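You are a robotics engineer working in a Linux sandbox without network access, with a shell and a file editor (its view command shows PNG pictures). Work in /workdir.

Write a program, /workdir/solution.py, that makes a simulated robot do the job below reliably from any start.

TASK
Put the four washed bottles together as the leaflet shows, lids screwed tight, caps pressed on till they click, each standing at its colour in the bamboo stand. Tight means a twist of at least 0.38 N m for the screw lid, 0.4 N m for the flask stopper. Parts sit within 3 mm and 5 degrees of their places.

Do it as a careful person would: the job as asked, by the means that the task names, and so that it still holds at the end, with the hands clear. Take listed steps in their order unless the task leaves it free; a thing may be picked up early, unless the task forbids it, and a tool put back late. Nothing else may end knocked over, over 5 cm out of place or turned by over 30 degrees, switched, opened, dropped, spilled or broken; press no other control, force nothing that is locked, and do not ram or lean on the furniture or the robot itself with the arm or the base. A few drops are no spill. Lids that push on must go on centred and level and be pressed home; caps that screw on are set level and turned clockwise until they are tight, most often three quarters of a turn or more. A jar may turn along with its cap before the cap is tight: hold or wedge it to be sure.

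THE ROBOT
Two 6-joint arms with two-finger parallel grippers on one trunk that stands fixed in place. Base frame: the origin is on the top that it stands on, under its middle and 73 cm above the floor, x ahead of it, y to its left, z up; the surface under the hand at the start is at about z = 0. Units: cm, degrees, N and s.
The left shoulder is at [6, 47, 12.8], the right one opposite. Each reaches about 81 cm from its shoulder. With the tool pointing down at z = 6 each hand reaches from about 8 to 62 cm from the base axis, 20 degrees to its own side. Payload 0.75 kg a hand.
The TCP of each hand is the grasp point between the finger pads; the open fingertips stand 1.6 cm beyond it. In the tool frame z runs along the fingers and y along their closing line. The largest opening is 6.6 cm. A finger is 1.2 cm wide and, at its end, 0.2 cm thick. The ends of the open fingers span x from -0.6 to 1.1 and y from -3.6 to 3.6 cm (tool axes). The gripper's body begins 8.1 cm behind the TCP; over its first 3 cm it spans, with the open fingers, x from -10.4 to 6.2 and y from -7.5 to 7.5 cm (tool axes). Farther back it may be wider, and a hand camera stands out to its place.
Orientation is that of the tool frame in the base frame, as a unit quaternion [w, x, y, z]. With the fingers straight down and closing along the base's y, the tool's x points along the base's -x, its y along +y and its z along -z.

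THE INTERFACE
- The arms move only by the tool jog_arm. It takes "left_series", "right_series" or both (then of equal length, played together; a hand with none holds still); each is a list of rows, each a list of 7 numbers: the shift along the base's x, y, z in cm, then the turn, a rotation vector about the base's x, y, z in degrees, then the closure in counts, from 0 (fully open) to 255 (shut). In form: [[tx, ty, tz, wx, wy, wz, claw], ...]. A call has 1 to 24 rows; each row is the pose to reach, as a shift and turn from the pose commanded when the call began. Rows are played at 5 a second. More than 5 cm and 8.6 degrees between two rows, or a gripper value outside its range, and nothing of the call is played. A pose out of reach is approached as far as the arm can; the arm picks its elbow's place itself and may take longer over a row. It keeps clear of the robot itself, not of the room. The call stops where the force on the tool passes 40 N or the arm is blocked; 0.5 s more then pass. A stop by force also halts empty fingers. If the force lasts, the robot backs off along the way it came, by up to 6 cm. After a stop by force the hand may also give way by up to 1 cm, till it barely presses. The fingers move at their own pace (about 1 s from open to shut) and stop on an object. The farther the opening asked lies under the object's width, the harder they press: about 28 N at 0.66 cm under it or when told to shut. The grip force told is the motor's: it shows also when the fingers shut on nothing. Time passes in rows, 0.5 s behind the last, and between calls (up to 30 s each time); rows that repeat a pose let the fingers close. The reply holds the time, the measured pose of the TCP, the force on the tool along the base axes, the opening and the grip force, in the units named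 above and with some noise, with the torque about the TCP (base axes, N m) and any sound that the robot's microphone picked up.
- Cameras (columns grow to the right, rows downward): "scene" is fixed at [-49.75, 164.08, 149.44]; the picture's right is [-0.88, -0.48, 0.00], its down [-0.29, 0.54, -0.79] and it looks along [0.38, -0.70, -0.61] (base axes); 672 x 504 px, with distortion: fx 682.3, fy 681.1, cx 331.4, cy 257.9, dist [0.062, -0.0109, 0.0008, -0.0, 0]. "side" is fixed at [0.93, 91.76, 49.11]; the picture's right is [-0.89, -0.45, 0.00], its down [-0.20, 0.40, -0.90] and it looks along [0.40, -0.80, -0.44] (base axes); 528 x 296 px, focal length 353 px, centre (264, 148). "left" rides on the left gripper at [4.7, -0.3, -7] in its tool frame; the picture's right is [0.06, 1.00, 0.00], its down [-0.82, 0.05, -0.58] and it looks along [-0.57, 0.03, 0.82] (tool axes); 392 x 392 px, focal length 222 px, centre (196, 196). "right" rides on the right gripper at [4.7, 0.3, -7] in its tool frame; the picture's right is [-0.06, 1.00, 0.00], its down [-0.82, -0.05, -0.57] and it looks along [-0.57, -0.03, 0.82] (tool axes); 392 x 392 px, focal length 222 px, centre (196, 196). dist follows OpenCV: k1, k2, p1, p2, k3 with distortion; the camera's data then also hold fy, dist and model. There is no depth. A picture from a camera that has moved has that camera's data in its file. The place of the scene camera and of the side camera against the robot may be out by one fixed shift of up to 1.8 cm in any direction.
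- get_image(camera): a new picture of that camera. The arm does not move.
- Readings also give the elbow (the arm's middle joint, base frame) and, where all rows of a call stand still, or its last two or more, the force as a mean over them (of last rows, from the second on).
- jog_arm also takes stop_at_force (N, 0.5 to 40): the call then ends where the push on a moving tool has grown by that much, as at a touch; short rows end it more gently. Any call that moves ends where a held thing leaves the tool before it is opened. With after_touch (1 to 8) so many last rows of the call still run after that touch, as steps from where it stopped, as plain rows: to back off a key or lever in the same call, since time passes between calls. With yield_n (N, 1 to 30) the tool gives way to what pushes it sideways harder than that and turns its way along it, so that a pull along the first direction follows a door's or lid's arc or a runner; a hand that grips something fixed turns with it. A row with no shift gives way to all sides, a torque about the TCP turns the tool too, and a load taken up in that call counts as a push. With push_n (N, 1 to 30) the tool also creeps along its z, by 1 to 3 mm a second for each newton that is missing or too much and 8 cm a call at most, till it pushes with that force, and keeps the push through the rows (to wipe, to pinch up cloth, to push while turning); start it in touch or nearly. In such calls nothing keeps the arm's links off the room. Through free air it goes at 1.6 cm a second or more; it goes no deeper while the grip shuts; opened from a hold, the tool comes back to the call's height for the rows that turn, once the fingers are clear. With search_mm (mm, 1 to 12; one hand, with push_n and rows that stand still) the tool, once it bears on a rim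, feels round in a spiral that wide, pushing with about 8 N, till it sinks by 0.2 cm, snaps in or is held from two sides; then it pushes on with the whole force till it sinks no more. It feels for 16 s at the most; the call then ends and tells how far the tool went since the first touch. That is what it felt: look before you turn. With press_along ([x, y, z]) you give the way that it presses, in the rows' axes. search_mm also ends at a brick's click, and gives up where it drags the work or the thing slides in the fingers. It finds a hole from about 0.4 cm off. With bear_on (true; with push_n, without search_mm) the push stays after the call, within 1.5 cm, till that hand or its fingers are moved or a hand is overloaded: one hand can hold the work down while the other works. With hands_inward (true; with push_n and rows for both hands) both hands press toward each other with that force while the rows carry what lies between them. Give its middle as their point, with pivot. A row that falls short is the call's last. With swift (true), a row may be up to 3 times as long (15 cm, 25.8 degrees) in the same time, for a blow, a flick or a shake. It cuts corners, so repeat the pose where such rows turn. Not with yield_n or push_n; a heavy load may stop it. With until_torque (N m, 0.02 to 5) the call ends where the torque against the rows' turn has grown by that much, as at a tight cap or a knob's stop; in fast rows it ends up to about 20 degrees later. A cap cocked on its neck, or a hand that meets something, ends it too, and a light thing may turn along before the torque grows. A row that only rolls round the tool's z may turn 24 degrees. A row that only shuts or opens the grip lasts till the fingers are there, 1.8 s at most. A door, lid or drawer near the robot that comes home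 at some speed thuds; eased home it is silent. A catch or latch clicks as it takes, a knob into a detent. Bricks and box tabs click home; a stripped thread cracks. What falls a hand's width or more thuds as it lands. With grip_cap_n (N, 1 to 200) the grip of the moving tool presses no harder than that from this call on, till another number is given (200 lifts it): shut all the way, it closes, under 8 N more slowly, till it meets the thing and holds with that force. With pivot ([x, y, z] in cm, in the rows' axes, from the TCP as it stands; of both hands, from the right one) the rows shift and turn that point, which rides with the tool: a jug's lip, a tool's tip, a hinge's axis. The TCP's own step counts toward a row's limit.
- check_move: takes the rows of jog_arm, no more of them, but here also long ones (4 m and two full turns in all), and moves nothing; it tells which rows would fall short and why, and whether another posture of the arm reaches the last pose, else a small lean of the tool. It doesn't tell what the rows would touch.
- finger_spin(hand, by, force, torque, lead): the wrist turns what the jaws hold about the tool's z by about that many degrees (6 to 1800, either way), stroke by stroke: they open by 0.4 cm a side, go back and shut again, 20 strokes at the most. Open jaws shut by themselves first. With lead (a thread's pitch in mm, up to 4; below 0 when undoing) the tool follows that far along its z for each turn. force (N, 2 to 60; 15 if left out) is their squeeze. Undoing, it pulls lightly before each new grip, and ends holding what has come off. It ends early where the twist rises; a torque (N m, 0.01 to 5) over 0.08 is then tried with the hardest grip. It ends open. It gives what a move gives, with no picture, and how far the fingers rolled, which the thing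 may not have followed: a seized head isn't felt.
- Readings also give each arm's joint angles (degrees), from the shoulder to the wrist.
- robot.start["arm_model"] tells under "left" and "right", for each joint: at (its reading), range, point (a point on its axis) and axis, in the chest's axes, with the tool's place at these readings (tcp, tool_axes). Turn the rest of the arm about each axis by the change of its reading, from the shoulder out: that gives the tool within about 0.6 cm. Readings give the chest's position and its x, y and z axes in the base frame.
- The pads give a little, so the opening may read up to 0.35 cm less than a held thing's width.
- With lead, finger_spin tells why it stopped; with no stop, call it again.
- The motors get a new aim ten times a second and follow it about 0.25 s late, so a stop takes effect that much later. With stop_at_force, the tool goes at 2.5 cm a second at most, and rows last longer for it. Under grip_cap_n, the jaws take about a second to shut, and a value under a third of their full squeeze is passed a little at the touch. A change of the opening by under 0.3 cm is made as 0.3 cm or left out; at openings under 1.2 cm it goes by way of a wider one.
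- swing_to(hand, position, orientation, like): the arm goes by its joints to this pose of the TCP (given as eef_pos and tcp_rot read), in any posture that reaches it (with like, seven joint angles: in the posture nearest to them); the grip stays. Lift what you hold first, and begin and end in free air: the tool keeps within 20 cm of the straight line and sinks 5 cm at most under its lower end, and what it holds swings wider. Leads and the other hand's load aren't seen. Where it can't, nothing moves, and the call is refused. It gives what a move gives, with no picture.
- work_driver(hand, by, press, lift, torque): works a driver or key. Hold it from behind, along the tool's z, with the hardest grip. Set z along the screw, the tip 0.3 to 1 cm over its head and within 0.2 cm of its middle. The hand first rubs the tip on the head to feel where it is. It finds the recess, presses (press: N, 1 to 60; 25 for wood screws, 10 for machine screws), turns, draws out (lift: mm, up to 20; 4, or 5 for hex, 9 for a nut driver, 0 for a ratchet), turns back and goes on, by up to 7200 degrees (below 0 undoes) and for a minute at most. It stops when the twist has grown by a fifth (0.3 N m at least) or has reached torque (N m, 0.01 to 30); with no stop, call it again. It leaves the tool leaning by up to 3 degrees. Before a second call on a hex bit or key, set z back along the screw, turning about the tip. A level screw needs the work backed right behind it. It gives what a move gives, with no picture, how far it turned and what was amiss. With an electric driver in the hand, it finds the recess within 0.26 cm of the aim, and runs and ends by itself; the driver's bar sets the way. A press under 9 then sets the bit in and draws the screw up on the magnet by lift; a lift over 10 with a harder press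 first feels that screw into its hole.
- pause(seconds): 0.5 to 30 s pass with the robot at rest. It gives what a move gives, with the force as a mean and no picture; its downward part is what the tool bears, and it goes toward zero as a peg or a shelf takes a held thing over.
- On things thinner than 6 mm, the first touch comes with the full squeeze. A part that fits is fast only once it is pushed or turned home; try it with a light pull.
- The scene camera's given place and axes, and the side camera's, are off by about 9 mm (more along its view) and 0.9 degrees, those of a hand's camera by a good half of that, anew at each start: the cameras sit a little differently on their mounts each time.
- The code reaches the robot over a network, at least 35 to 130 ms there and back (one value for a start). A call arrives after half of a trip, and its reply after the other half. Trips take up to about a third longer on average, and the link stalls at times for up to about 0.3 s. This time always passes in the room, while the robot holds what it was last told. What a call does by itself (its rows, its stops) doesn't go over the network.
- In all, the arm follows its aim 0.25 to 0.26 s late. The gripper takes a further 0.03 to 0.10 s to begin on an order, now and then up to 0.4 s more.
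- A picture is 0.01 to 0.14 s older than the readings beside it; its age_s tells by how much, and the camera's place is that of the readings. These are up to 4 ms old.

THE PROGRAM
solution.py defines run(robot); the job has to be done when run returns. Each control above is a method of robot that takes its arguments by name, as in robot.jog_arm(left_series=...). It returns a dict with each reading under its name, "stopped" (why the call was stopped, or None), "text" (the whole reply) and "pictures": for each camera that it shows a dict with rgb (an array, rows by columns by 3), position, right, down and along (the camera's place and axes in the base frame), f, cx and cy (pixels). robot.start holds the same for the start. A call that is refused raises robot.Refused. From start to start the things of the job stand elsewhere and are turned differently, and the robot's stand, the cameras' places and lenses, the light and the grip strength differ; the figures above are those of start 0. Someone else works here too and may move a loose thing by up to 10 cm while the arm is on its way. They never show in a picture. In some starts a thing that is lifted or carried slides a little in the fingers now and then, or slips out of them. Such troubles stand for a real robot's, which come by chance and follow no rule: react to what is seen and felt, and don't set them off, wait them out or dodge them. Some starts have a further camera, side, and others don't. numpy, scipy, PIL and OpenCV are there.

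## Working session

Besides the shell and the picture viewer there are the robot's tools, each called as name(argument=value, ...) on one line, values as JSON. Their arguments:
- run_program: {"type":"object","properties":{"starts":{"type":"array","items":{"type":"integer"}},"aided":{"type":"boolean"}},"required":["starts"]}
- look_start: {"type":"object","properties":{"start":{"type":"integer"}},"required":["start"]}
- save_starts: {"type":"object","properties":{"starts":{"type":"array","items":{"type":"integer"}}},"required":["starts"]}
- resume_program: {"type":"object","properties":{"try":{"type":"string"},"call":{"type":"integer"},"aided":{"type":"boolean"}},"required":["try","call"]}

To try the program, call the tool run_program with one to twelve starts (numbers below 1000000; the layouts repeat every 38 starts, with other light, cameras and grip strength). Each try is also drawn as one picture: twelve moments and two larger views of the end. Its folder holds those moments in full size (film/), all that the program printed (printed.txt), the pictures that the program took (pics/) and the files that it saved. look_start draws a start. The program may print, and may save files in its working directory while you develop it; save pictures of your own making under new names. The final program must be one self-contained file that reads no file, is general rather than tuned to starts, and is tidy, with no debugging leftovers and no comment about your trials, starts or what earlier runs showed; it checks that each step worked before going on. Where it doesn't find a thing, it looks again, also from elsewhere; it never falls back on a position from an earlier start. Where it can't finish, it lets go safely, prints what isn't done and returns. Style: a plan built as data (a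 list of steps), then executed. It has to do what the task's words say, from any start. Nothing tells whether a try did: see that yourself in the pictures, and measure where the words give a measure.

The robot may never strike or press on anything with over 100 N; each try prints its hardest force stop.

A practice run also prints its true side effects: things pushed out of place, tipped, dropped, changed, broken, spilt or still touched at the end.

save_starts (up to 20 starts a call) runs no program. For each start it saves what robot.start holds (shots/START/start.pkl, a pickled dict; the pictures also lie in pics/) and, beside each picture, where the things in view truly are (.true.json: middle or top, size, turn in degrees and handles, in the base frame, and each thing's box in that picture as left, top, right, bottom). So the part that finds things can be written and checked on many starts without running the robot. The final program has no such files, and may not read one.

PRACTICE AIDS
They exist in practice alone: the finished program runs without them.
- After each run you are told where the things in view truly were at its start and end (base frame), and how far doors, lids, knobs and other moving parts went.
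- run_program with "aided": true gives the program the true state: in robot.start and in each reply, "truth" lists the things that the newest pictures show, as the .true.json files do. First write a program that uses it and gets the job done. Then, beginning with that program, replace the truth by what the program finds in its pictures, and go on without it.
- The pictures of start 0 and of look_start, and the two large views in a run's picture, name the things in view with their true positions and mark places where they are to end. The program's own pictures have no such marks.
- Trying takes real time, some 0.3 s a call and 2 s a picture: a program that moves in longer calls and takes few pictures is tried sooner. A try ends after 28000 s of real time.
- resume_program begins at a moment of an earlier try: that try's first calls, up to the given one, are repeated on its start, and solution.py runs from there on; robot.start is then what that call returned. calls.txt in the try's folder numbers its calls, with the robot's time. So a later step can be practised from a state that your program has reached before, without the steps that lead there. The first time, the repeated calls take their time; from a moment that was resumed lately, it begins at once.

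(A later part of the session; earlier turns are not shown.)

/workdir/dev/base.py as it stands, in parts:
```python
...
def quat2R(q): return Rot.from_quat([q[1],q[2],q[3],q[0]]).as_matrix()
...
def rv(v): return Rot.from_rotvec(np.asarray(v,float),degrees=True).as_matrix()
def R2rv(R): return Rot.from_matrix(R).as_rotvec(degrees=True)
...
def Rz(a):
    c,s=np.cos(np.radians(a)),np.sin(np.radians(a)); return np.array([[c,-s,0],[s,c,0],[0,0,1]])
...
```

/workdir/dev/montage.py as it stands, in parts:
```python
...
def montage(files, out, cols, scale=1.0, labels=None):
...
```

View /workdir/view/a.png

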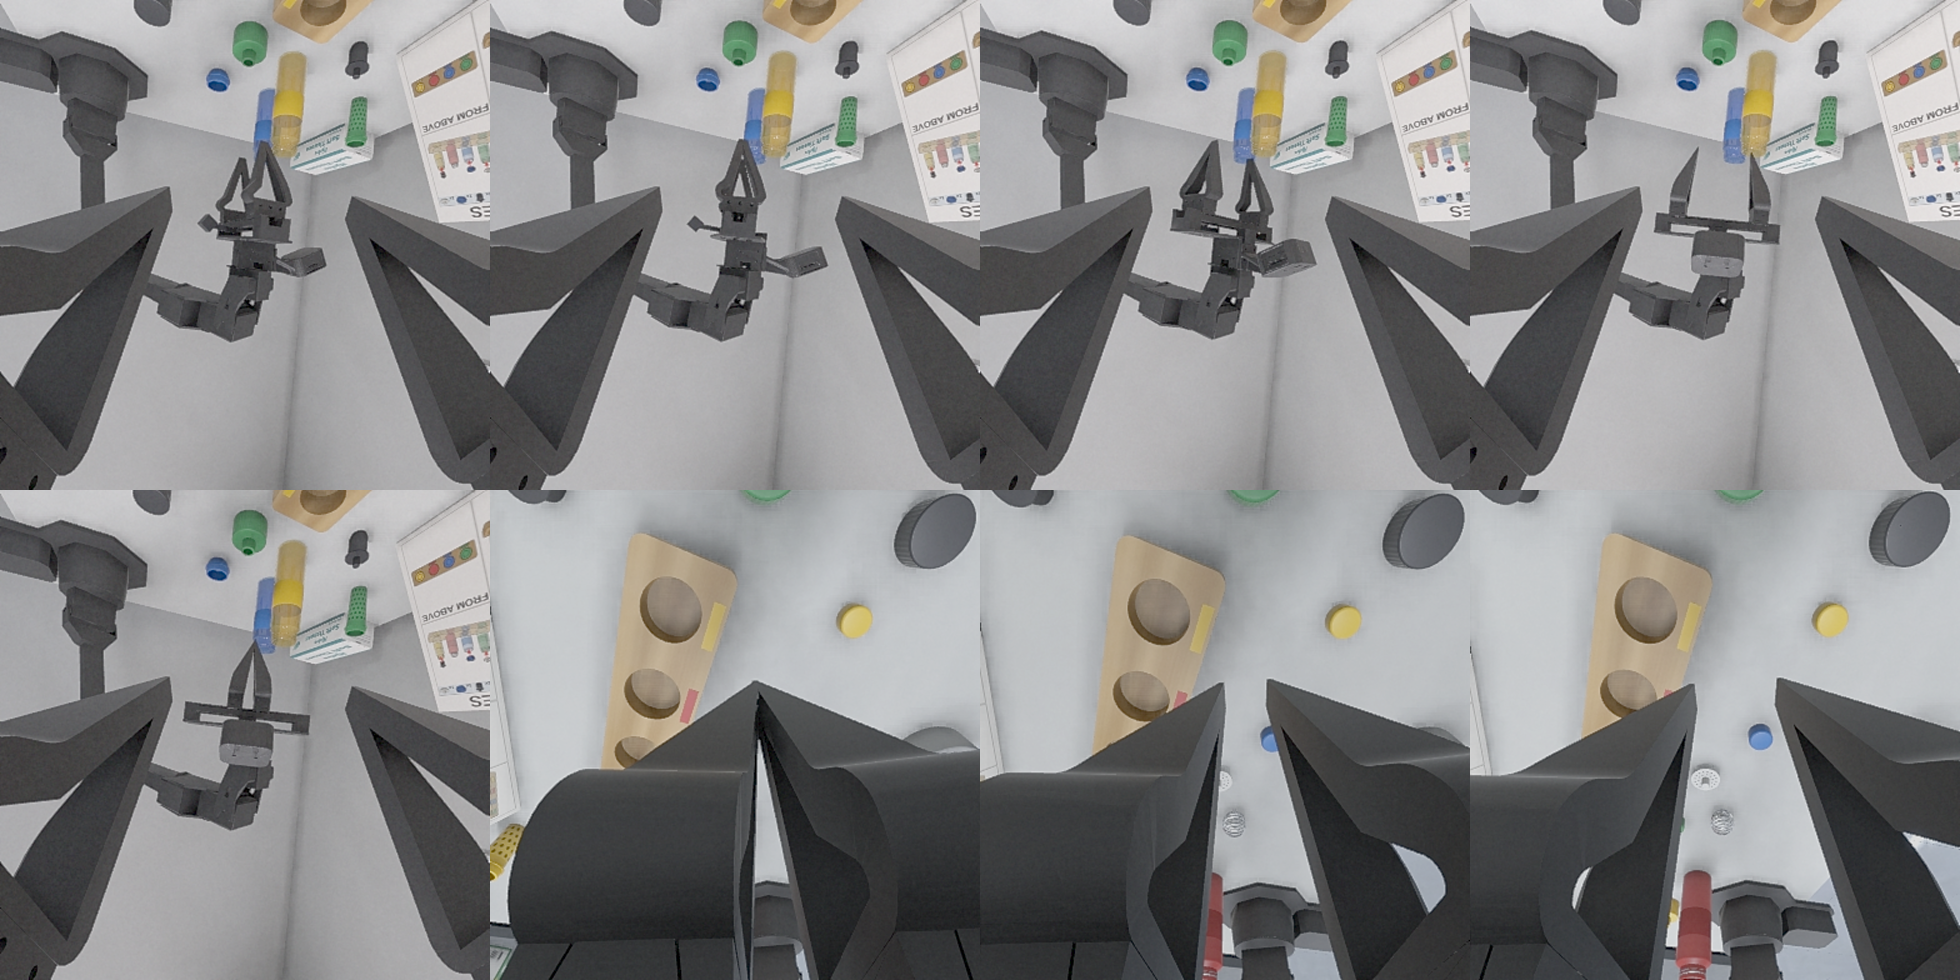

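```bash
cd /workdir; cat > dev/data.py <<'E'
import sys,glob,json; sys.path.insert(0,'/workdir/dev')
from base import *
import cv2
def key(t):
    n=t['name']
    if n=='screw lid': n={5.6:'green lid',5.8:'blue lid',5.4:'yellow lid'}.get(t['size'][0],n)
    return n
def frames_log(f):
    L=pickle.load(open(f,'rb')); last=None; out=[]
    for i,(n,t,k,r,dt) in enumerate(L):
        if 'left_eef_pos' in r: last=r
        if n=='get_image':
            c=k['camera']; out.append(dict(cam=c,pic=r['pictures'][c],read=last,truth=r.get('truth'),tag=t,i=i,src=f))
    return out
def frames_shot(s):
    d=pickle.load(open(f'/workdir/shots/{s}/start.pkl','rb'))
    return [dict(cam=c,pic=p,read=d,truth=json.load(open(f'/workdir/shots/{s}/pics/000_{c}.true.json'))['things'],tag='start',i=0,src=s) for c,p in d['pictures'].items()]
E
python3 - <<'E'
import sys; sys.path.insert(0,'/workdir/dev')
from data import *; from montage import *
F=frames_log('/workdir/runs/005_start2/log.pkl')
print([ {k:v for k,v in t.items() if k not in('size','yaw','tilt','foot_top_z')} for t in F[0]['truth'][:5]])
print(os.listdir('/workdir/runs/005_start2/pics')[:10])
E
```

```text
[{'name': 'bamboo bottle stand', 'centre': [37.2, 3.9, 1.7]}, {'name': 'infuser bottle', 'centre': [67.8, 33.7, 8.0]}, {'name': 'fruit basket', 'centre': [59.9, -28.4, 4.9]}, {'name': 'pip sieve', 'centre': [25.5, 11.2, 1.3]}, {'name': 'mixer bottle', 'centre': [42.1, -36.3, 7.5]}]
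['213_right.png', '294_right.json', '178_left.png', '123_left.png', '229_right.json', '352_right.json', '283_right.json', '342_right.png', '184_left.json', '358_right.png']
```

```bash
cd /workdir; python3 - <<'E'
import sys; sys.path.insert(0,'/workdir/dev')
from data import *; from montage import *
import collections
B=collections.defaultdict(list)
for s in range(38):
    for f in frames_shot(s):
        H,W=f['pic']['rgb'].shape[:2]
        for t in f['truth']:
            b=t.get('box')
            if b and b[0]>1 and b[1]>1 and b[2]<W-1 and b[3]<H-1:
                d=np.array(t['centre'])-f['pic']['position']; el=np.degrees(np.arctan2(-d[2],np.hypot(d[0],d[1])))
                sc=f['pic']['f']/np.linalg.norm(d)
                B[key(t)].append((min(b[2]-b[0],b[3]-b[1]),el,s,f['cam'],b,f['pic']['rgb']))
ims=[];lab=[]
for k in B:
    if 'stand' in k: continue
    v=sorted([a for a in B[k] if a[1]<45],key=lambda a:-a[0])[:2]+sorted([a for a in B[k] if a[1]>55],key=lambda a:-a[0])[:1]
    for a in v:
        b=a[4]; cx,cy=(b[0]+b[2])/2,(b[1]+b[3])/2; r=max(b[2]-b[0],b[3]-b[1])*0.58
        M=np.array([[2*r/220,0,cx-r],[0,2*r/220,cy-r]])
        im=cv2.warpAffine(a[5][...,::-1],M,(220,220),flags=cv2.INTER_CUBIC|cv2.WARP_INVERSE_MAP)
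        if a[3] in('left','right'): im=im[::-1,::-1]
        ims.append(np.ascontiguousarray(im)); lab.append(f'{k[:14]} {a[2]} {a[1]:.0f}')
montage(ims,'/workdir/view/a.png',9,1,lab)
E
```

```text
(no output)
```

View /workdir/view/a.png

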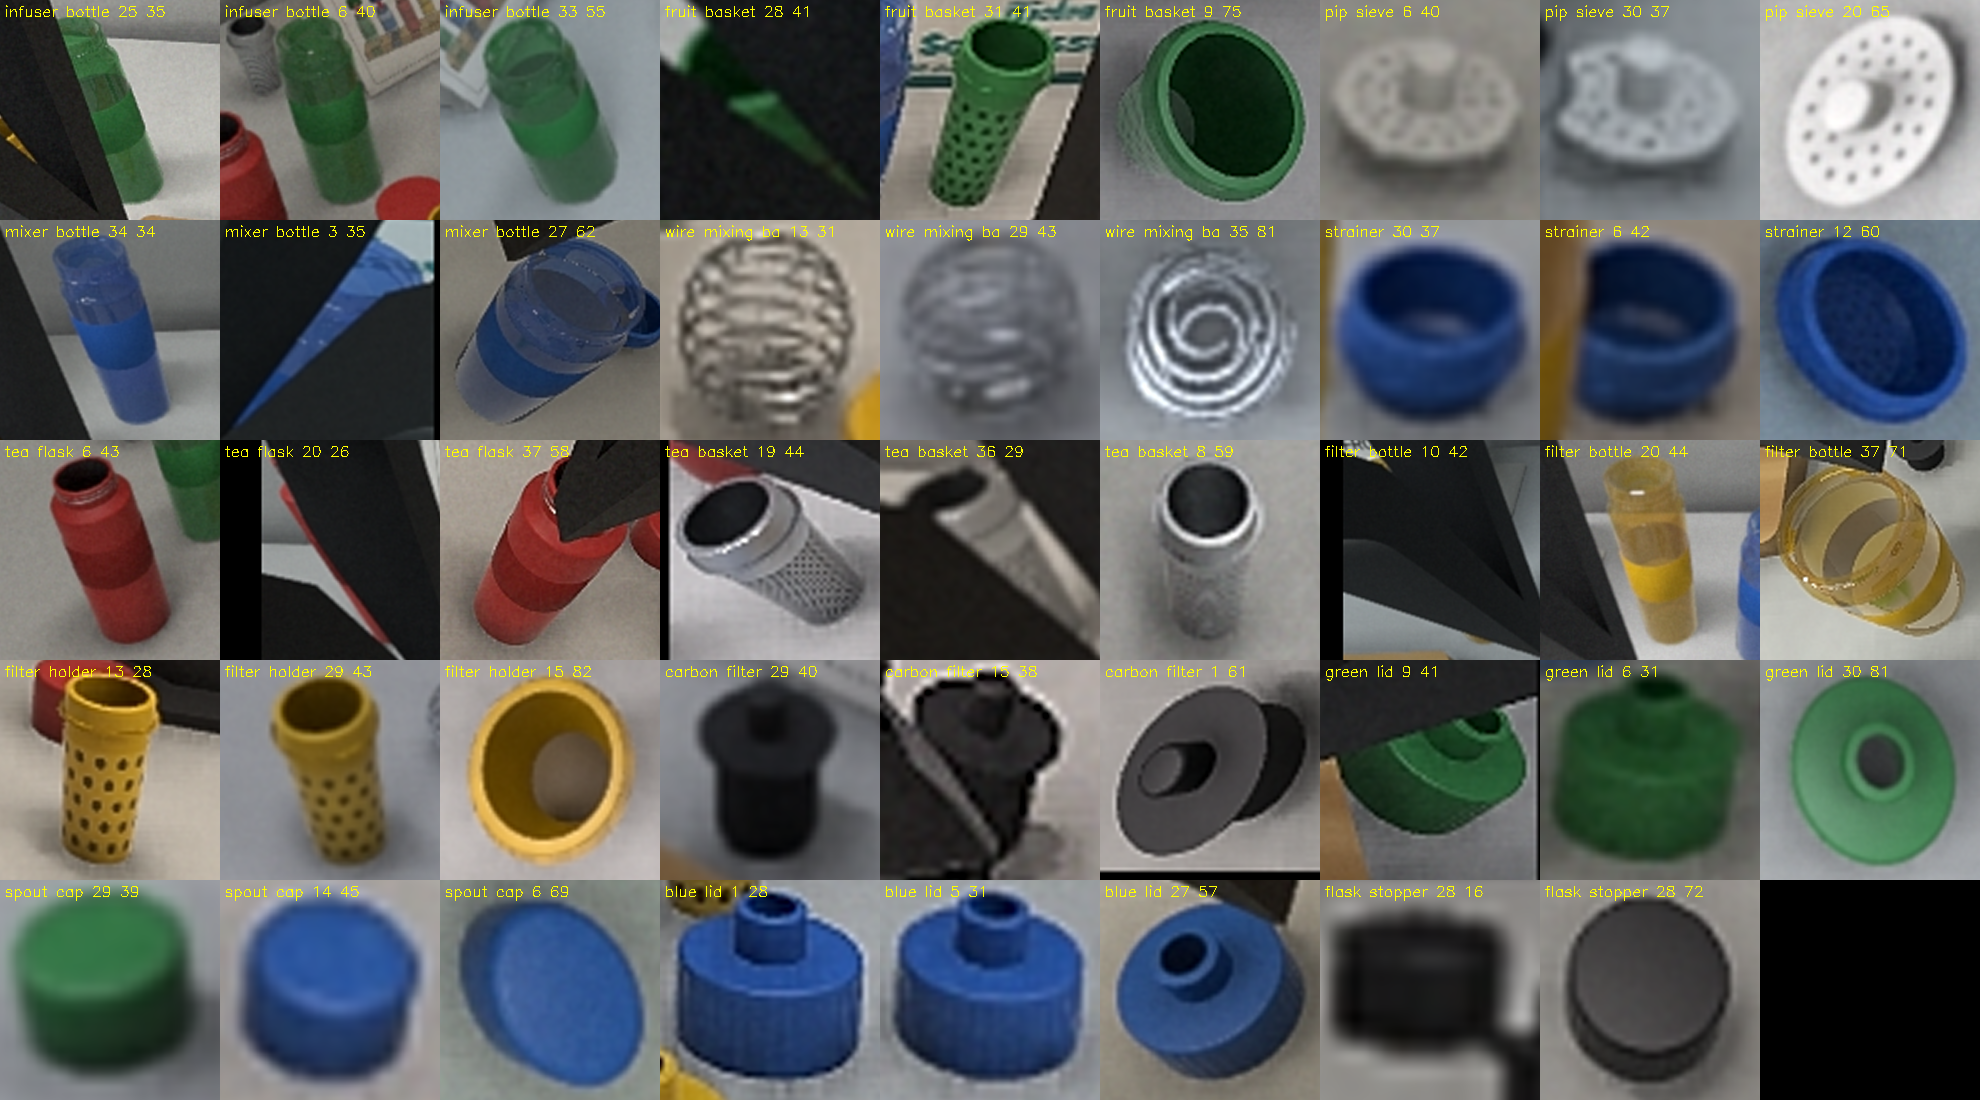

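```bash
cd /workdir; python3 - <<'E'
import sys; sys.path.insert(0,'/workdir/dev')
from data import *; from montage import *
# rough look at the stand from a near-overhead picture, rectified with the nominal camera
def rect(f,c,yaw,z,w=44,h=16,s=40):
    p=f['pic']; u,v=np.meshgrid((np.arange(w*s)+.5)/s-w/2,-((np.arange(h*s)+.5)/s-h/2))
    P=np.stack([u,v,0*u+z],-1)@Rz(yaw).T+[c[0],c[1],0]-p['position']
    X,Y,Z=P@p['right'],P@p['down'],P@p['along']
    return cv2.remap(p['rgb'][...,::-1].copy(),(p['f']*X/Z+p['cx']-.5).astype(np.float32),(p['f']*Y/Z+p['cy']-.5).astype(np.float32),cv2.INTER_CUBIC)
ims=[]
for s,c in ((2,'left'),(15,'left'),(25,'left')):
    f=[a for a in frames_shot(s) if a['cam']==c][0]; t=f['truth'][0]
    im=rect(f,t['centre'],t['yaw'],3.4)
    cv2.rectangle(im,(int((22-18.5)*40),int((8-4.7)*40)),(int((22+18.5)*40),int((8+4.7)*40)),(255,0,255),1)
    ims.append(im)
montage(ims,'/workdir/view/a.png',1,0.8)
E
```

```text
(no output)
```

View /workdir/view/a.png

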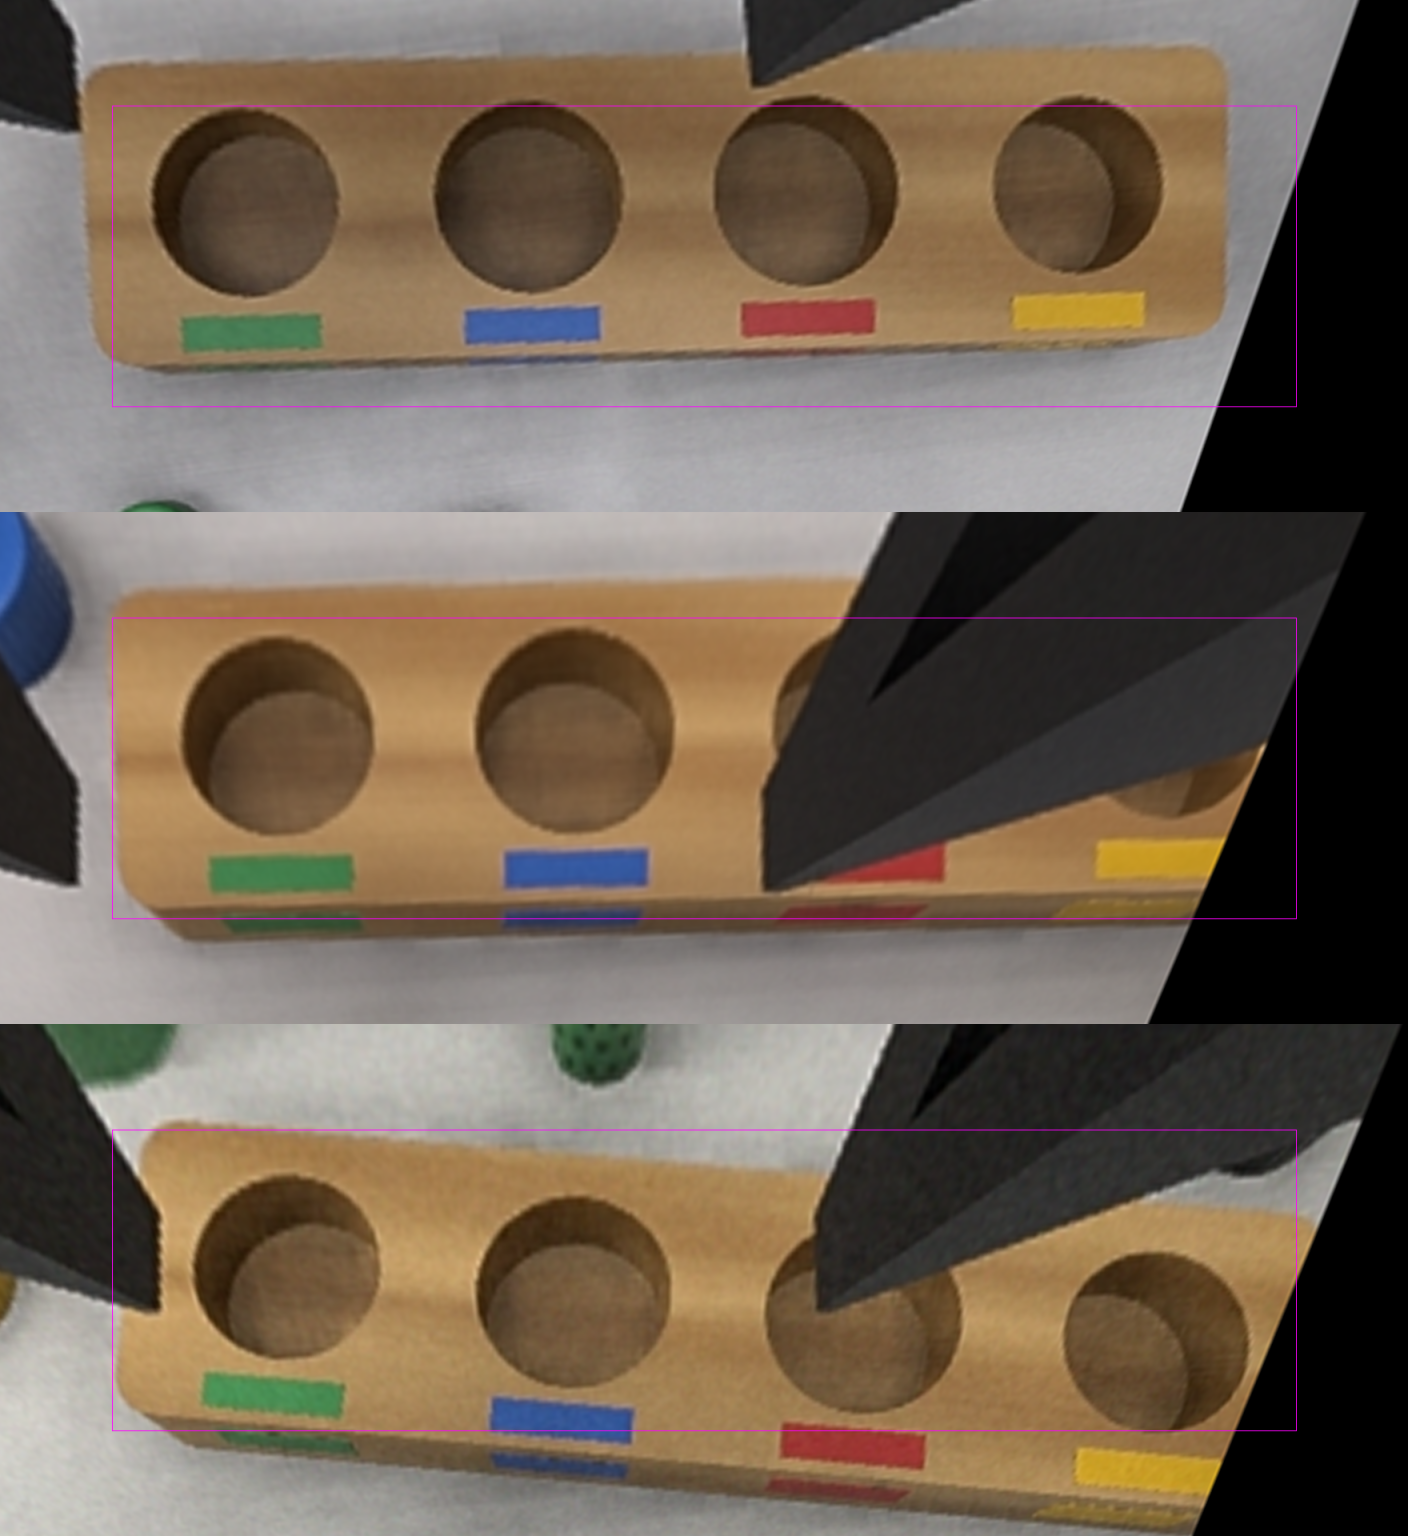

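```bash
cd /workdir; cat > dev/vis0.py <<'E'
import sys; sys.path.insert(0,'/workdir/dev')
from data import *
from scipy.optimize import least_squares
def camRt(p): return np.stack([p['right'],p['down'],p['along']],1), np.array(p['position'],float)
def ortho(R):
    u,_,v=np.linalg.svd(R); return u@v
def proj(R,t,P,f=222.3,c=195.5):
    Q=(P-t)@R; return f*Q[...,:2]/np.maximum(Q[...,2:],.5)+c
def samp(im,uv):
    sh=uv.shape[:-1]; u=uv.reshape(-1,2).astype(np.float32); n=len(u); pad=(-n)%256
    u=np.concatenate([u,np.zeros((pad,2),np.float32)]).reshape(-1,256,2)
    o=cv2.remap(im,u[...,0],u[...,1],cv2.INTER_LINEAR,borderMode=cv2.BORDER_REPLICATE)
    return o.reshape(n+pad,-1)[:n].reshape(*sh,*im.shape[2:])
def prep(rgb):
    im=rgb.astype(np.float32); s=cv2.GaussianBlur(im,(0,0),1.0); mx,mn=s.max(2),s.min(2)
    m=((mx-mn)<0.35*mx)&(mx>70)&(mx<245); w=np.median(s[m]/s[m].mean(1,keepdims=True),0); lev=np.median(s[m].mean(1))
    im=im/w/lev; s=s/w/lev
    hsv=cv2.cvtColor(s.astype(np.float32),cv2.COLOR_RGB2HSV); H,S,V=hsv[...,0],hsv[...,1],hsv[...,2]
    def c(h,dh,s0): return ((np.abs((H-h+180)%360-180)<dh)&(S>s0)&(V>.12)).astype(np.float32)
    col=dict(green=c(130,35,.3),blue=c(220,25,.4),red=c(357,14,.45),yellow=c(46,9,.68),wood=c(33,10,.28)*(S<.68))
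    dark=cv2.morphologyEx(((V<.5)&(S<.35)).astype(np.uint8),cv2.MORPH_OPEN,np.ones((5,5)))
    return dict(im=cv2.GaussianBlur(im.astype(np.float32),(0,0),.7),col=col,dark=cv2.dilate(dark,np.ones((9,9))).astype(np.float32))
def circ(x,y,z,r,n):
    a=np.arange(n)*2*np.pi/n; return np.stack([x+r*np.cos(a),y+r*np.sin(a),z+0*a],1),np.stack([-np.sin(a),np.cos(a),0*a],1)
def seg(a,b,n,m=.15):
    a,b=np.array(a,float),np.array(b,float); s=np.linspace(m,1-m,n)[:,None]; return a+(b-a)*s,np.tile((b-a)/np.linalg.norm(b-a),(n,1))
G0=dict(pitch=9,hy=.5,r0=2.9,r1=3,r2=3,r3=2.8,my=-3.7,mw=2.2,mh=.55,zb=.8,L=18.5,W=4.7)
def stand_edges(g):
    E=[];K=[]
    def add(e,k): E.append(e);K.extend([k]*len(e[0]))
    for i in range(4):
        x=(i-1.5)*g['pitch']; add(circ(x,g['hy'],3.4,g[f'r{i}'],40),0); add(circ(x,g['hy'],g['zb'],g[f'r{i}'],24),1+i)
        w,y0,y1=g['mw'],g['my']-g['mh'],g['my']+g['mh']
        for a,b,n in (((x-w,y0),(x+w,y0),6),((x-w,y1),(x+w,y1),6),((x-w,y0),(x-w,y1),2),((x+w,y0),(x+w,y1),2)): add(seg((*a,3.4),(*b,3.4),n,.15 if n>2 else .35),0)
    L,W=g['L'],g['W']
    for s in (-1,1):
        add(seg((-L,s*W,3.4),(L,s*W,3.4),30,.06),0); add(seg((s*L,-W,3.4),(s*L,W,3.4),8,.2),0)
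    return np.concatenate([e[0] for e in E]),np.concatenate([e[1] for e in E]),np.array(K)
def search(pp,uv,nrm,k):
    s=np.arange(-k-1,k+1.01,.5); tg=np.stack([-nrm[:,1],nrm[:,0]],1)
    pr=sum(samp(pp['im'],uv[:,None]+s[None,:,None]*nrm[:,None]+d*tg[:,None]) for d in (-1,0,1))/3
    g=np.linalg.norm(pr[:,2:]-pr[:,:-2],axis=2); s=s[1:-1]
    i=np.clip((g*(1-.4*(s/(k+1))**2)).argmax(1),1,len(s)-2); a=np.arange(len(i)); l,m,r=g[a,i-1],g[a,i],g[a,i+1]
    okk=(m>=l)&(m>=r)&(m>.025); d=s[i]+.25*(l-r)/np.minimum(l-2*m+r,-1e-9)
    okk&=(uv>3).all(1)&(uv<388).all(1)&(samp(pp['dark'],uv)<.1)
    return d,okk,m
def cyl_edges(c,r,h,t,n=36):
    P,T=circ(c[0],c[1],h,r,n); out=[(P,T)]
    P,T=circ(c[0],c[1],0,r,n); m=((t-P)[:,:2]*(P[:,:2]-c[:2])).sum(1)>0.15*r*np.linalg.norm(t-P,axis=1); out.append((P[m],T[m]))
    return out
SIMPLE={'spout cap':(1.55,1.85),'blue lid':(2.9,2.9),'green lid':(2.8,3.1)}
def fitcam(f,g=G0):
    pp=prep(f['pic']['rgb']); R,t=camRt(f['pic']); R=ortho(R); st=f['truth'][0]; S=Rz(st['yaw']); o=np.array([*st['centre'][:2],0])
    tcp=np.array(f['read'][f['cam']+'_eef_pos'])
    pts={k:[] for k in pp['col']}
    for i,c in enumerate(('green','blue','red','yellow')):
        pts[c]+=[S@[(i-1.5)*9+d,-3.7,3.4]+o for d in (-1.6,0,1.6)]
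    pts['wood']+=[S@[x,y,3.4]+o for x in np.linspace(-18,18,9) for y in (-4.2,4.2)]
    for th in f['truth']:
        k=key(th)
        for c,ks in dict(green=('green lid','fruit basket','infuser bottle'),blue=('blue lid','strainer','mixer bottle'),red=('tea flask',),yellow=('filter holder','filter bottle')).items():
            if k in ks: pts[c]+=list(circ(*th['centre'],th['size'][0]*.35,4)[0])
    gr=np.stack(np.meshgrid(*[np.arange(-7,7.1,1)]*3),-1).reshape(-1,3); D=rv(gr); sc=-.002*(gr**2).sum(1)
    for c,P in pts.items():
        Q=np.einsum('nji,pj->npi',D,np.array(P)-tcp)+tcp; uv=proj(R,t,Q); ins=(uv>0).all(-1)&(uv<391).all(-1)
        sc+=(samp(cv2.GaussianBlur(pp['col'][c],(0,0),2.5),uv)*ins).sum(1)
    D=D[sc.argmax()]; R,t=D@R,D@(t-tcp)+tcp; R0,t0=R,t
    for k in (8,6,4,3,2,2):
        P,T,K=stand_edges(g); tl=S.T@(t-o); s=((3.4-P[:,2])/(tl[2]-P[:,2]))[:,None]; X=P+(tl-P)*s
        vis=np.ones(len(P),bool)
        for i in range(4): vis[K==i+1]=(np.hypot(X[:,0]-(i-1.5)*g['pitch'],X[:,1]-g['hy'])<g[f'r{i}']-.5)[K==i+1]&(k<5)
        idx=np.arange(len(P)); P,T=P@S.T+o,T@S.T
        for th in f['truth']:
            if key(th) in SIMPLE:
                for p,q in cyl_edges(np.array(th['centre']),*SIMPLE[key(th)],t): P=np.vstack([P,p]);T=np.vstack([T,q]); vis=np.r_[vis,np.ones(len(p),bool)]; idx=np.r_[idx,-np.ones(len(p),int)]
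        vis&=((P-t)@R)[:,2]>3
        P,T,idx=P[vis],T[vis],idx[vis]; uv=proj(R,t,P); tg=proj(R,t,P+.01*T)-uv; tg/=np.linalg.norm(tg,axis=1,keepdims=True)+1e-12; nr=np.stack([-tg[:,1],tg[:,0]],1)
        d,m,_=search(pp,uv,nr,k); P,nr,ob,idx=P[m],nr[m],(uv+d[:,None]*nr)[m],idx[m]
        if len(P)<60: return None
        def res(x): return np.r_[((proj(rv(x[:3])@R,t+x[3:],P)-ob)*nr).sum(1),(t+x[3:]-t0)/1.0]
        s=least_squares(res,np.zeros(6),loss='cauchy',f_scale=k/6); R,t=rv(s.x[:3])@R,t+s.x[3:]
    e=res(s.x*0+s.x)[:-3]; J=s.jac; C=np.linalg.inv(J.T@J)*.3**2
    e=s.fun[:-3]
    return dict(R=R,t=t,n=len(P),inl=(np.abs(e)<.7).mean(),med=np.median(np.abs(e)),sd=np.sqrt(np.diag(C)),P=P,ob=ob,nr=nr,idx=idx,S=S,o=o)
E
python3 - <<'E'
import sys; sys.path.insert(0,'/workdir/dev')
from vis0 import *
np.set_printoptions(precision=2,suppress=True,linewidth=170)
F=[f for s in (2,12) for f in frames_log(f'/workdir/runs/005_start{s}/log.pkl') if f['tag']=='cal']
g=dict(G0)
for it in range(2):
    fits=[a for a in (fitcam(f,g) for f in F) if a and a['inl']>.6 and (a['idx']>=0).sum()>200]
    print(len(fits),np.median([a['med'] for a in fits]))
    ks=[k for k in g if k not in('L',)]
    fits=fits[::2]
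    def res(x):
        gg=dict(g,**dict(zip(ks,x))); P0=stand_edges(gg)[0]; out=[]
        for j,a in enumerate(fits):
            P=a['P'].copy(); m=a['idx']>=0; P[m]=P0[a['idx'][m]]@a['S'].T+a['o']; y=x[len(ks)+6*j:][:6]
            out.append(((proj(rv(y[:3])@a['R'],a['t']+y[3:],P)-a['ob'])*a['nr']).sum(1))
        return np.concatenate(out)
    s=least_squares(res,np.r_[[g[k] for k in ks],np.zeros(6*len(fits))],loss='cauchy',f_scale=.3,max_nfev=12)
    g.update(zip(ks,s.x)); print({k:round(float(v),3) for k,v in g.items()},np.median(np.abs(s.fun)))
E
```

```text
57 0.2869899834687569
{'pitch': 9.003, 'hy': 0.321, 'r0': 2.907, 'r1': 3.012, 'r2': 3.014, 'r3': 2.814, 'my': -3.736, 'mw': 2.195, 'mh': 0.535, 'zb': 0.87, 'L': 18.5, 'W': 4.705} 0.1269956282114426
59 0.1120232558860907
{'pitch': 9.002, 'hy': 0.314, 'r0': 2.911, 'r1': 3.015, 'r2': 3.018, 'r3': 2.815, 'my': -3.745, 'mw': 2.195, 'mh': 0.537, 'zb': 0.873, 'L': 18.5, 'W': 4.701} 0.11089852732930452
```

```bash
cd /workdir; sed -i 's/^G0=.*/G0=dict(pitch=9,hy=.31,r0=2.915,r1=3.015,r2=3.015,r3=2.815,my=-3.745,mw=2.195,mh=.54,zb=.87,L=18.5,W=4.7)/' dev/vis0.py; python3 - <<'E'
import sys; sys.path.insert(0,'/workdir/dev')
from vis0 import *
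np.set_printoptions(precision=2,suppress=True,linewidth=190,floatmode='fixed',sign=' ')
out={}
for s in (2,12):
  for f in frames_log(f'/workdir/runs/005_start{s}/log.pkl'):
    if f['tag'] not in('cal','hyst'): continue
    a=fitcam(f); h=f['cam']
    if not a or a['inl']<.75 or a['sd'][:3].max()>.25: continue
    R,t=camRt(f['pic']); R=ortho(R); p=np.array(f['read'][h+'_eef_pos']); Rt=quat2R(f['read'][h+'_tcp_rot']); D=a['R']@R.T
    dp=D@(p-t)+a['t']-p; q=np.array(f['read'][h+'_joint angles'])
    out.setdefault((s,h),[]).append(dict(q=q,R=a['R'],t=a['t'],Rn=R,tn=t,p=p,Rt=Rt,tag=f['tag'],sd=a['sd'],F=f['read'][h+'_contact_force'],M=f['read'][h+'_torque']))
    if s==2: print(h,f['tag'],np.round(q[[0,1,3,4,5,6]]).astype(int),'rot base',R2rv(D),'tool',Rt.T@R2rv(D),'dp',dp,'tool',Rt.T@dp,round(a['sd'][:3].max(),2))
pickle.dump(out,open('/workdir/dev/cal1.pkl','wb'))
E
```

```text
left cal [  48   26   46    0  101  154] rot base [-1.56  2.79 -1.90] tool [-3.31  0.79  1.51] dp [ 0.33  0.42  1.02] tool [-0.19 -0.49 -1.02] 0.1
left cal [ 49 -12  94   1  86 -37] rot base [-1.91  3.12 -1.32] tool [ 3.42 -1.79  0.49] dp [-0.99  0.72  0.69] tool [ 0.63 -0.84 -0.93] 0.1
left cal [ 47  13  74   0  84  51] rot base [-2.03  3.60 -1.02] tool [ 1.83  3.82  0.40] dp [-0.35 -0.08  0.98] tool [ 0.26 -0.17 -1.00] 0.12
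left cal [ 28 -11 102   0  90 -12] rot base [-3.20  2.57 -0.81] tool [ 4.09 -0.11  0.90] dp [-0.87 -0.24  0.92] tool [ 0.53 -0.75 -0.90] 0.08
left cal [  62   28   47    1  100  126] rot base [-1.17  3.86 -1.79] tool [-3.04  2.88  1.40] dp [ 0.49  0.26  1.21] tool [-0.37 -0.40 -1.22] 0.09
left hyst [  62   28   47    2  100  125] rot base [-1.19  3.86 -1.77] tool [-3.01  2.92  1.36] dp [ 0.55  0.26  1.21] tool [-0.39 -0.45 -1.22] 0.09
left hyst [  62   28   47    2  100  126] rot base [-1.16  3.85 -1.80] tool [-3.05  2.85  1.40] dp [ 0.52  0.23  1.21] tool [-0.35 -0.43 -1.22] 0.09
left hyst [  62   27   47    2  100  126] rot base [-1.21  3.77 -1.79] tool [-2.96  2.88  1.37] dp [ 0.49  0.25  1.21] tool [-0.34 -0.40 -1.21] 0.1
left hyst [  62   28   47    2  100  126] rot base [-1.21  3.88 -1.78] tool [-3.04  2.90  1.42] dp [ 0.53  0.24  1.23] tool [-0.37 -0.43 -1.24] 0.09
left hyst [  62   29   46    2  100  126] rot base [-1.19  3.83 -1.75] tool [-3.01  2.86  1.40] dp [ 0.50  0.24  1.20] tool [-0.35 -0.40 -1.20] 0.09
left cal [ 73 -18 110  -7  63  18] rot base [-0.38  3.19 -0.60] tool [ 2.85  1.40 -0.76] dp [-0.88  0.91  0.48] tool [ 0.90 -0.26 -0.98] 0.06
left cal [ 66   6  77   0  98   0] rot base [-1.12  4.21 -1.30] tool [ 4.27  0.71  1.40] dp [-0.70  0.64  1.17] tool [ 0.89 -0.38 -1.15] 0.09
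left cal [ 46 -15 106   2  84 -12] rot base [-2.05  3.56 -0.79] tool [ 4.16  0.16  0.38] dp [-0.98  0.17  1.12] tool [ 0.55 -0.75 -1.17] 0.11
left cal [72 28 47 -1 94 37] rot base [-0.64  3.72 -1.77] tool [ 2.89  2.82  1.06] dp [-0.51  0.67  1.14] tool [ 0.60  0.15 -1.28] 0.1
left cal [ 39  -9  95   1  96 -27] rot base [-2.59  3.55 -1.09] tool [ 4.26 -0.85  1.29] dp [-0.80  0.17  1.13] tool [ 0.53 -0.70 -1.09] 0.13
left cal [ 46  14  65   0 102 -58] rot base [-2.12  3.84 -1.47] tool [ 3.15 -3.01  1.57] dp [-0.53  0.89  1.05] tool [ 0.74 -0.75 -1.03] 0.1
left cal [ 70  13  60   0 107 -47] rot base [-0.76  4.18 -1.89] tool [ 3.41 -2.54  1.89] dp [-0.29  1.32  1.23] tool [ 1.05 -0.85 -1.23] 0.11
left cal [14 -6 96  2 86 12] rot base [-3.71  2.04 -0.87] tool [ 3.80  1.99  0.52] dp [-0.40 -0.56  0.79] tool [ 0.33 -0.61 -0.78] 0.24
left hyst [14 -6 95  2 86 12] rot base [-3.57  2.11 -0.86] tool [ 3.68  2.03  0.50] dp [-0.42 -0.61  0.79] tool [ 0.34 -0.66 -0.79] 0.24
left hyst [14 -6 96  2 86 12] rot base [-3.61  2.14 -0.86] tool [ 3.72  2.06  0.51] dp [-0.39 -0.57  0.80] tool [ 0.31 -0.61 -0.80] 0.24
left hyst [14 -6 96  2 86 12] rot base [-3.54  1.96 -0.85] tool [ 3.64  1.89  0.52] dp [-0.44 -0.64  0.82] tool [ 0.36 -0.69 -0.81] 0.25
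left cal [ 30 -23 108   8  73  31] rot base [-2.52  2.40 -1.24] tool [ 2.59  2.62 -0.20] dp [-0.59 -0.30  1.09] tool [ 0.33 -0.63 -1.06] 0.11
left cal [ 26 -11  90   2  91 -30] rot base [-2.74  2.43 -1.51] tool [ 3.73 -1.04  0.85] dp [-1.00  0.04  0.90] tool [ 0.42 -0.77 -1.02] 0.11
left cal [ 41 -14 107   5  68  10] rot base [-2.42  2.64 -0.80] tool [ 3.49  1.09 -0.40] dp [-0.85  0.12  0.81] tool [ 0.52 -0.46 -0.95] 0.06
left cal [ 48 -21 104 -17  71  39] rot base [-1.47  3.33 -0.74] tool [ 2.12  3.00 -0.59] dp [-0.84  0.05  0.17] tool [ 0.63 -0.13 -0.57] 0.14
left cal [ 45 -27 104  -5  89  78] rot base [-1.76  3.39 -1.39] tool [-0.23  4.01  0.61] dp [-0.43 -0.41  0.92] tool [ 0.45 -0.31 -0.95] 0.13
left cal [ 58 -18 113  15  57 -21] rot base [-1.71  2.68 -0.93] tool [ 3.12 -0.88 -0.69] dp [-0.73  0.89  0.79] tool [ 0.52 -0.53 -1.18] 0.06
left cal [69  2 86 -1 90 75] rot base [-0.69  3.77 -0.71] tool [ 0.37  3.83  0.58] dp [-0.47 -0.12  1.00] tool [ 0.45 -0.11 -1.02] 0.1
left cal [ 49  27  53   0  99 -62] rot base [-2.02  3.51 -1.52] tool [ 2.59 -3.18  1.39] dp [-0.53  1.09  0.98] tool [ 0.80 -0.85 -1.01] 0.2
left cal [ 33 -16 101   3  88  63] rot base [-2.57  3.02 -1.07] tool [ 0.74  4.00  0.58] dp [-0.18 -0.60  1.12] tool [ 0.45 -0.56 -1.06] 0.14
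right cal [ 69  -7  97   2  78 -28] rot base [-0.25 -0.48 -0.40] tool [ 0.51  0.33  0.29] dp [ 0.90  0.04 -0.25] tool [ 0.12 -0.89  0.28] 0.08
right cal [61 13 72 -2 89 47] rot base [-0.43 -1.03 -0.76] tool [ 0.73 -0.93  0.65] dp [ 0.38 -0.63 -0.19] tool [-0.20 -0.71  0.18] 0.11
right cal [  64   27   42    2  102   65] rot base [-0.27 -1.16 -1.01] tool [ 0.29 -1.32  0.79] dp [ 0.11 -0.69 -0.41] tool [-0.11 -0.75  0.29] 0.1
right hyst [  64   27   42    2  102   65] rot base [-0.21 -1.14 -0.99] tool [ 0.24 -1.29  0.78] dp [ 0.10 -0.71 -0.42] tool [-0.09 -0.77  0.30] 0.1
right hyst [  64   26   43    2  101   65] rot base [-0.24 -1.15 -1.01] tool [ 0.28 -1.31  0.78] dp [ 0.13 -0.71 -0.39] tool [-0.12 -0.76  0.27] 0.09
right hyst [  64   26   42    2  102   64] rot base [-0.22 -1.16 -0.99] tool [ 0.26 -1.32  0.77] dp [ 0.11 -0.72 -0.40] tool [-0.10 -0.78  0.27] 0.1
right hyst [  64   26   43    1  101   65] rot base [-0.23 -1.14 -1.00] tool [ 0.26 -1.29  0.79] dp [ 0.13 -0.69 -0.39] tool [-0.12 -0.74  0.28] 0.1
right hyst [  64   27   42    2  101   65] rot base [-0.21 -1.10 -0.99] tool [ 0.24 -1.25  0.78] dp [ 0.14 -0.72 -0.40] tool [-0.13 -0.77  0.28] 0.1
right cal [60 29 37 -6 98 31] rot base [ 0.05 -1.10 -0.90] tool [ 0.70 -1.04  0.67] dp [ 0.36 -0.64 -0.30] tool [ 0.06 -0.75  0.25] 0.11
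right cal [ 53   3  87  12  64 -72] rot base [-0.78 -0.06 -0.21] tool [-0.32  0.74  0.07] dp [ 0.58  0.43 -0.08] tool [ 0.03 -0.64  0.34] 0.08
right cal [ 65 -22 111  -4  82 -20] rot base [-0.28 -0.61 -0.50] tool [ 0.68  0.29  0.39] dp [ 0.90 -0.09 -0.07] tool [ 0.03 -0.89  0.18] 0.07
right cal [ 61  27  49   0  96 -85] rot base [-0.88 -0.37 -0.83] tool [-0.51  0.90  0.72] dp [ 0.42  0.62 -0.21] tool [-0.00 -0.72  0.31] 0.11
right cal [ 30 -17  98   2  90  30] rot base [-0.94 -0.75 -0.71] tool [ 1.02 -0.81  0.50] dp [ 0.16 -0.77 -0.01] tool [-0.16 -0.77 -0.06] 0.25
right cal [ 60 -18 109   0  89 -20] rot base [-0.46 -0.58 -0.60] tool [ 0.66  0.37  0.58] dp [ 0.90 -0.19 -0.14] tool [ 0.04 -0.91  0.15] 0.07
right cal [  55   46   16    0  116   36] rot base [-0.22 -0.70 -1.12] tool [ 0.45 -0.61  1.10] dp [ 0.36 -0.75 -0.28] tool [-0.10 -0.83  0.27] 0.15
right cal [ 59  25  51  -1 102 -69] rot base [-0.86 -0.57 -0.89] tool [-0.07  1.07  0.85] dp [ 0.56  0.47 -0.27] tool [-0.03 -0.71  0.30] 0.1
right hyst [ 59  25  51  -1 102 -69] rot base [-0.75 -0.60 -0.88] tool [ 0.03  0.99  0.84] dp [ 0.56  0.46 -0.28] tool [-0.03 -0.71  0.30] 0.1
right hyst [ 58  24  51  -1 102 -69] rot base [-0.79 -0.42 -0.85] tool [-0.14  0.92  0.81] dp [ 0.61  0.45 -0.24] tool [ 0.02 -0.74  0.27] 0.11
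right hyst [ 59  25  51  -1 102 -69] rot base [-0.83 -0.58 -0.88] tool [-0.04  1.05  0.83] dp [ 0.56  0.50 -0.27] tool [-0.06 -0.73  0.30] 0.1
right hyst [ 59  25  51  -1 102 -69] rot base [-0.76 -0.53 -0.85] tool [-0.03  0.96  0.81] dp [ 0.58  0.45 -0.25] tool [-0.00 -0.72  0.28] 0.1
right hyst [ 59  25  51  -1 102 -69] rot base [-0.90 -0.51 -0.86] tool [-0.13  1.06  0.82] dp [ 0.59  0.52 -0.27] tool [-0.06 -0.77  0.31] 0.1
right cal [48 10 67 -4 96 30] rot base [-0.30 -0.77 -0.77] tool [ 0.62 -0.64  0.68] dp [ 0.46 -0.74 -0.16] tool [-0.19 -0.84  0.19] 0.19
right cal [ 70  19  51   0  99 -26] rot base [-0.32 -0.19 -0.85] tool [ 0.29  0.42  0.78] dp [ 0.92  0.14 -0.15] tool [-0.00 -0.91  0.23] 0.12
right cal [ 25 -13 102  11  68 -52] rot base [-0.54  0.11 -0.32] tool [ 0.14  0.59  0.18] dp [ 0.73 -0.19 -0.08] tool [ 0.05 -0.73  0.20] 0.08
right cal [ 69 -33 115 -11  76  31] rot base [-0.07 -0.94 -0.64] tool [ 0.84 -0.71  0.29] dp [ 0.59 -0.48 -0.01] tool [-0.15 -0.74  0.06] 0.07
right cal [55 17 66 15 66 -4] rot base [-0.18 -0.49 -0.30] tool [ 0.58 -0.15 -0.04] dp [ 0.60 -0.25 -0.56] tool [ 0.15 -0.75  0.38] 0.11
right cal [ 30  -1  84   0  93 -56] rot base [-0.80 -0.13 -0.73] tool [ 0.22  0.83  0.68] dp [ 0.77 -0.12 -0.04] tool [ 0.06 -0.77  0.08] 0.09
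right cal [ 56  23  50   0 101 -44] rot base [-0.51 -0.59 -0.89] tool [ 0.55  0.66  0.82] dp [ 0.67  0.14 -0.23] tool [-0.01 -0.67  0.28] 0.09
right cal [ 59 -11  94   2  65  39] rot base [-0.04 -0.77 -0.49] tool [ 0.40 -0.82  0.05] dp [ 0.45 -0.60 -0.54] tool [-0.05 -0.88  0.28] 0.1
right cal [ 54  17  70   0  72 -51] rot base [-0.47 -0.27 -0.39] tool [ 0.20  0.61  0.19] dp [ 0.71  0.22 -0.07] tool [ 0.03 -0.69  0.28] 0.07
right cal [53 15 72 -8 78 -2] rot base [-0.08 -0.49 -0.49] tool [ 0.56 -0.14  0.39] dp [ 0.77 -0.41 -0.07] tool [-0.05 -0.84  0.22] 0.2
right cal [ 49  10  66   0 106 -34] rot base [-0.64 -0.57 -0.88] tool [ 0.63  0.55  0.90] dp [ 0.75 -0.09 -0.18] tool [-0.00 -0.76  0.16] 0.09
```

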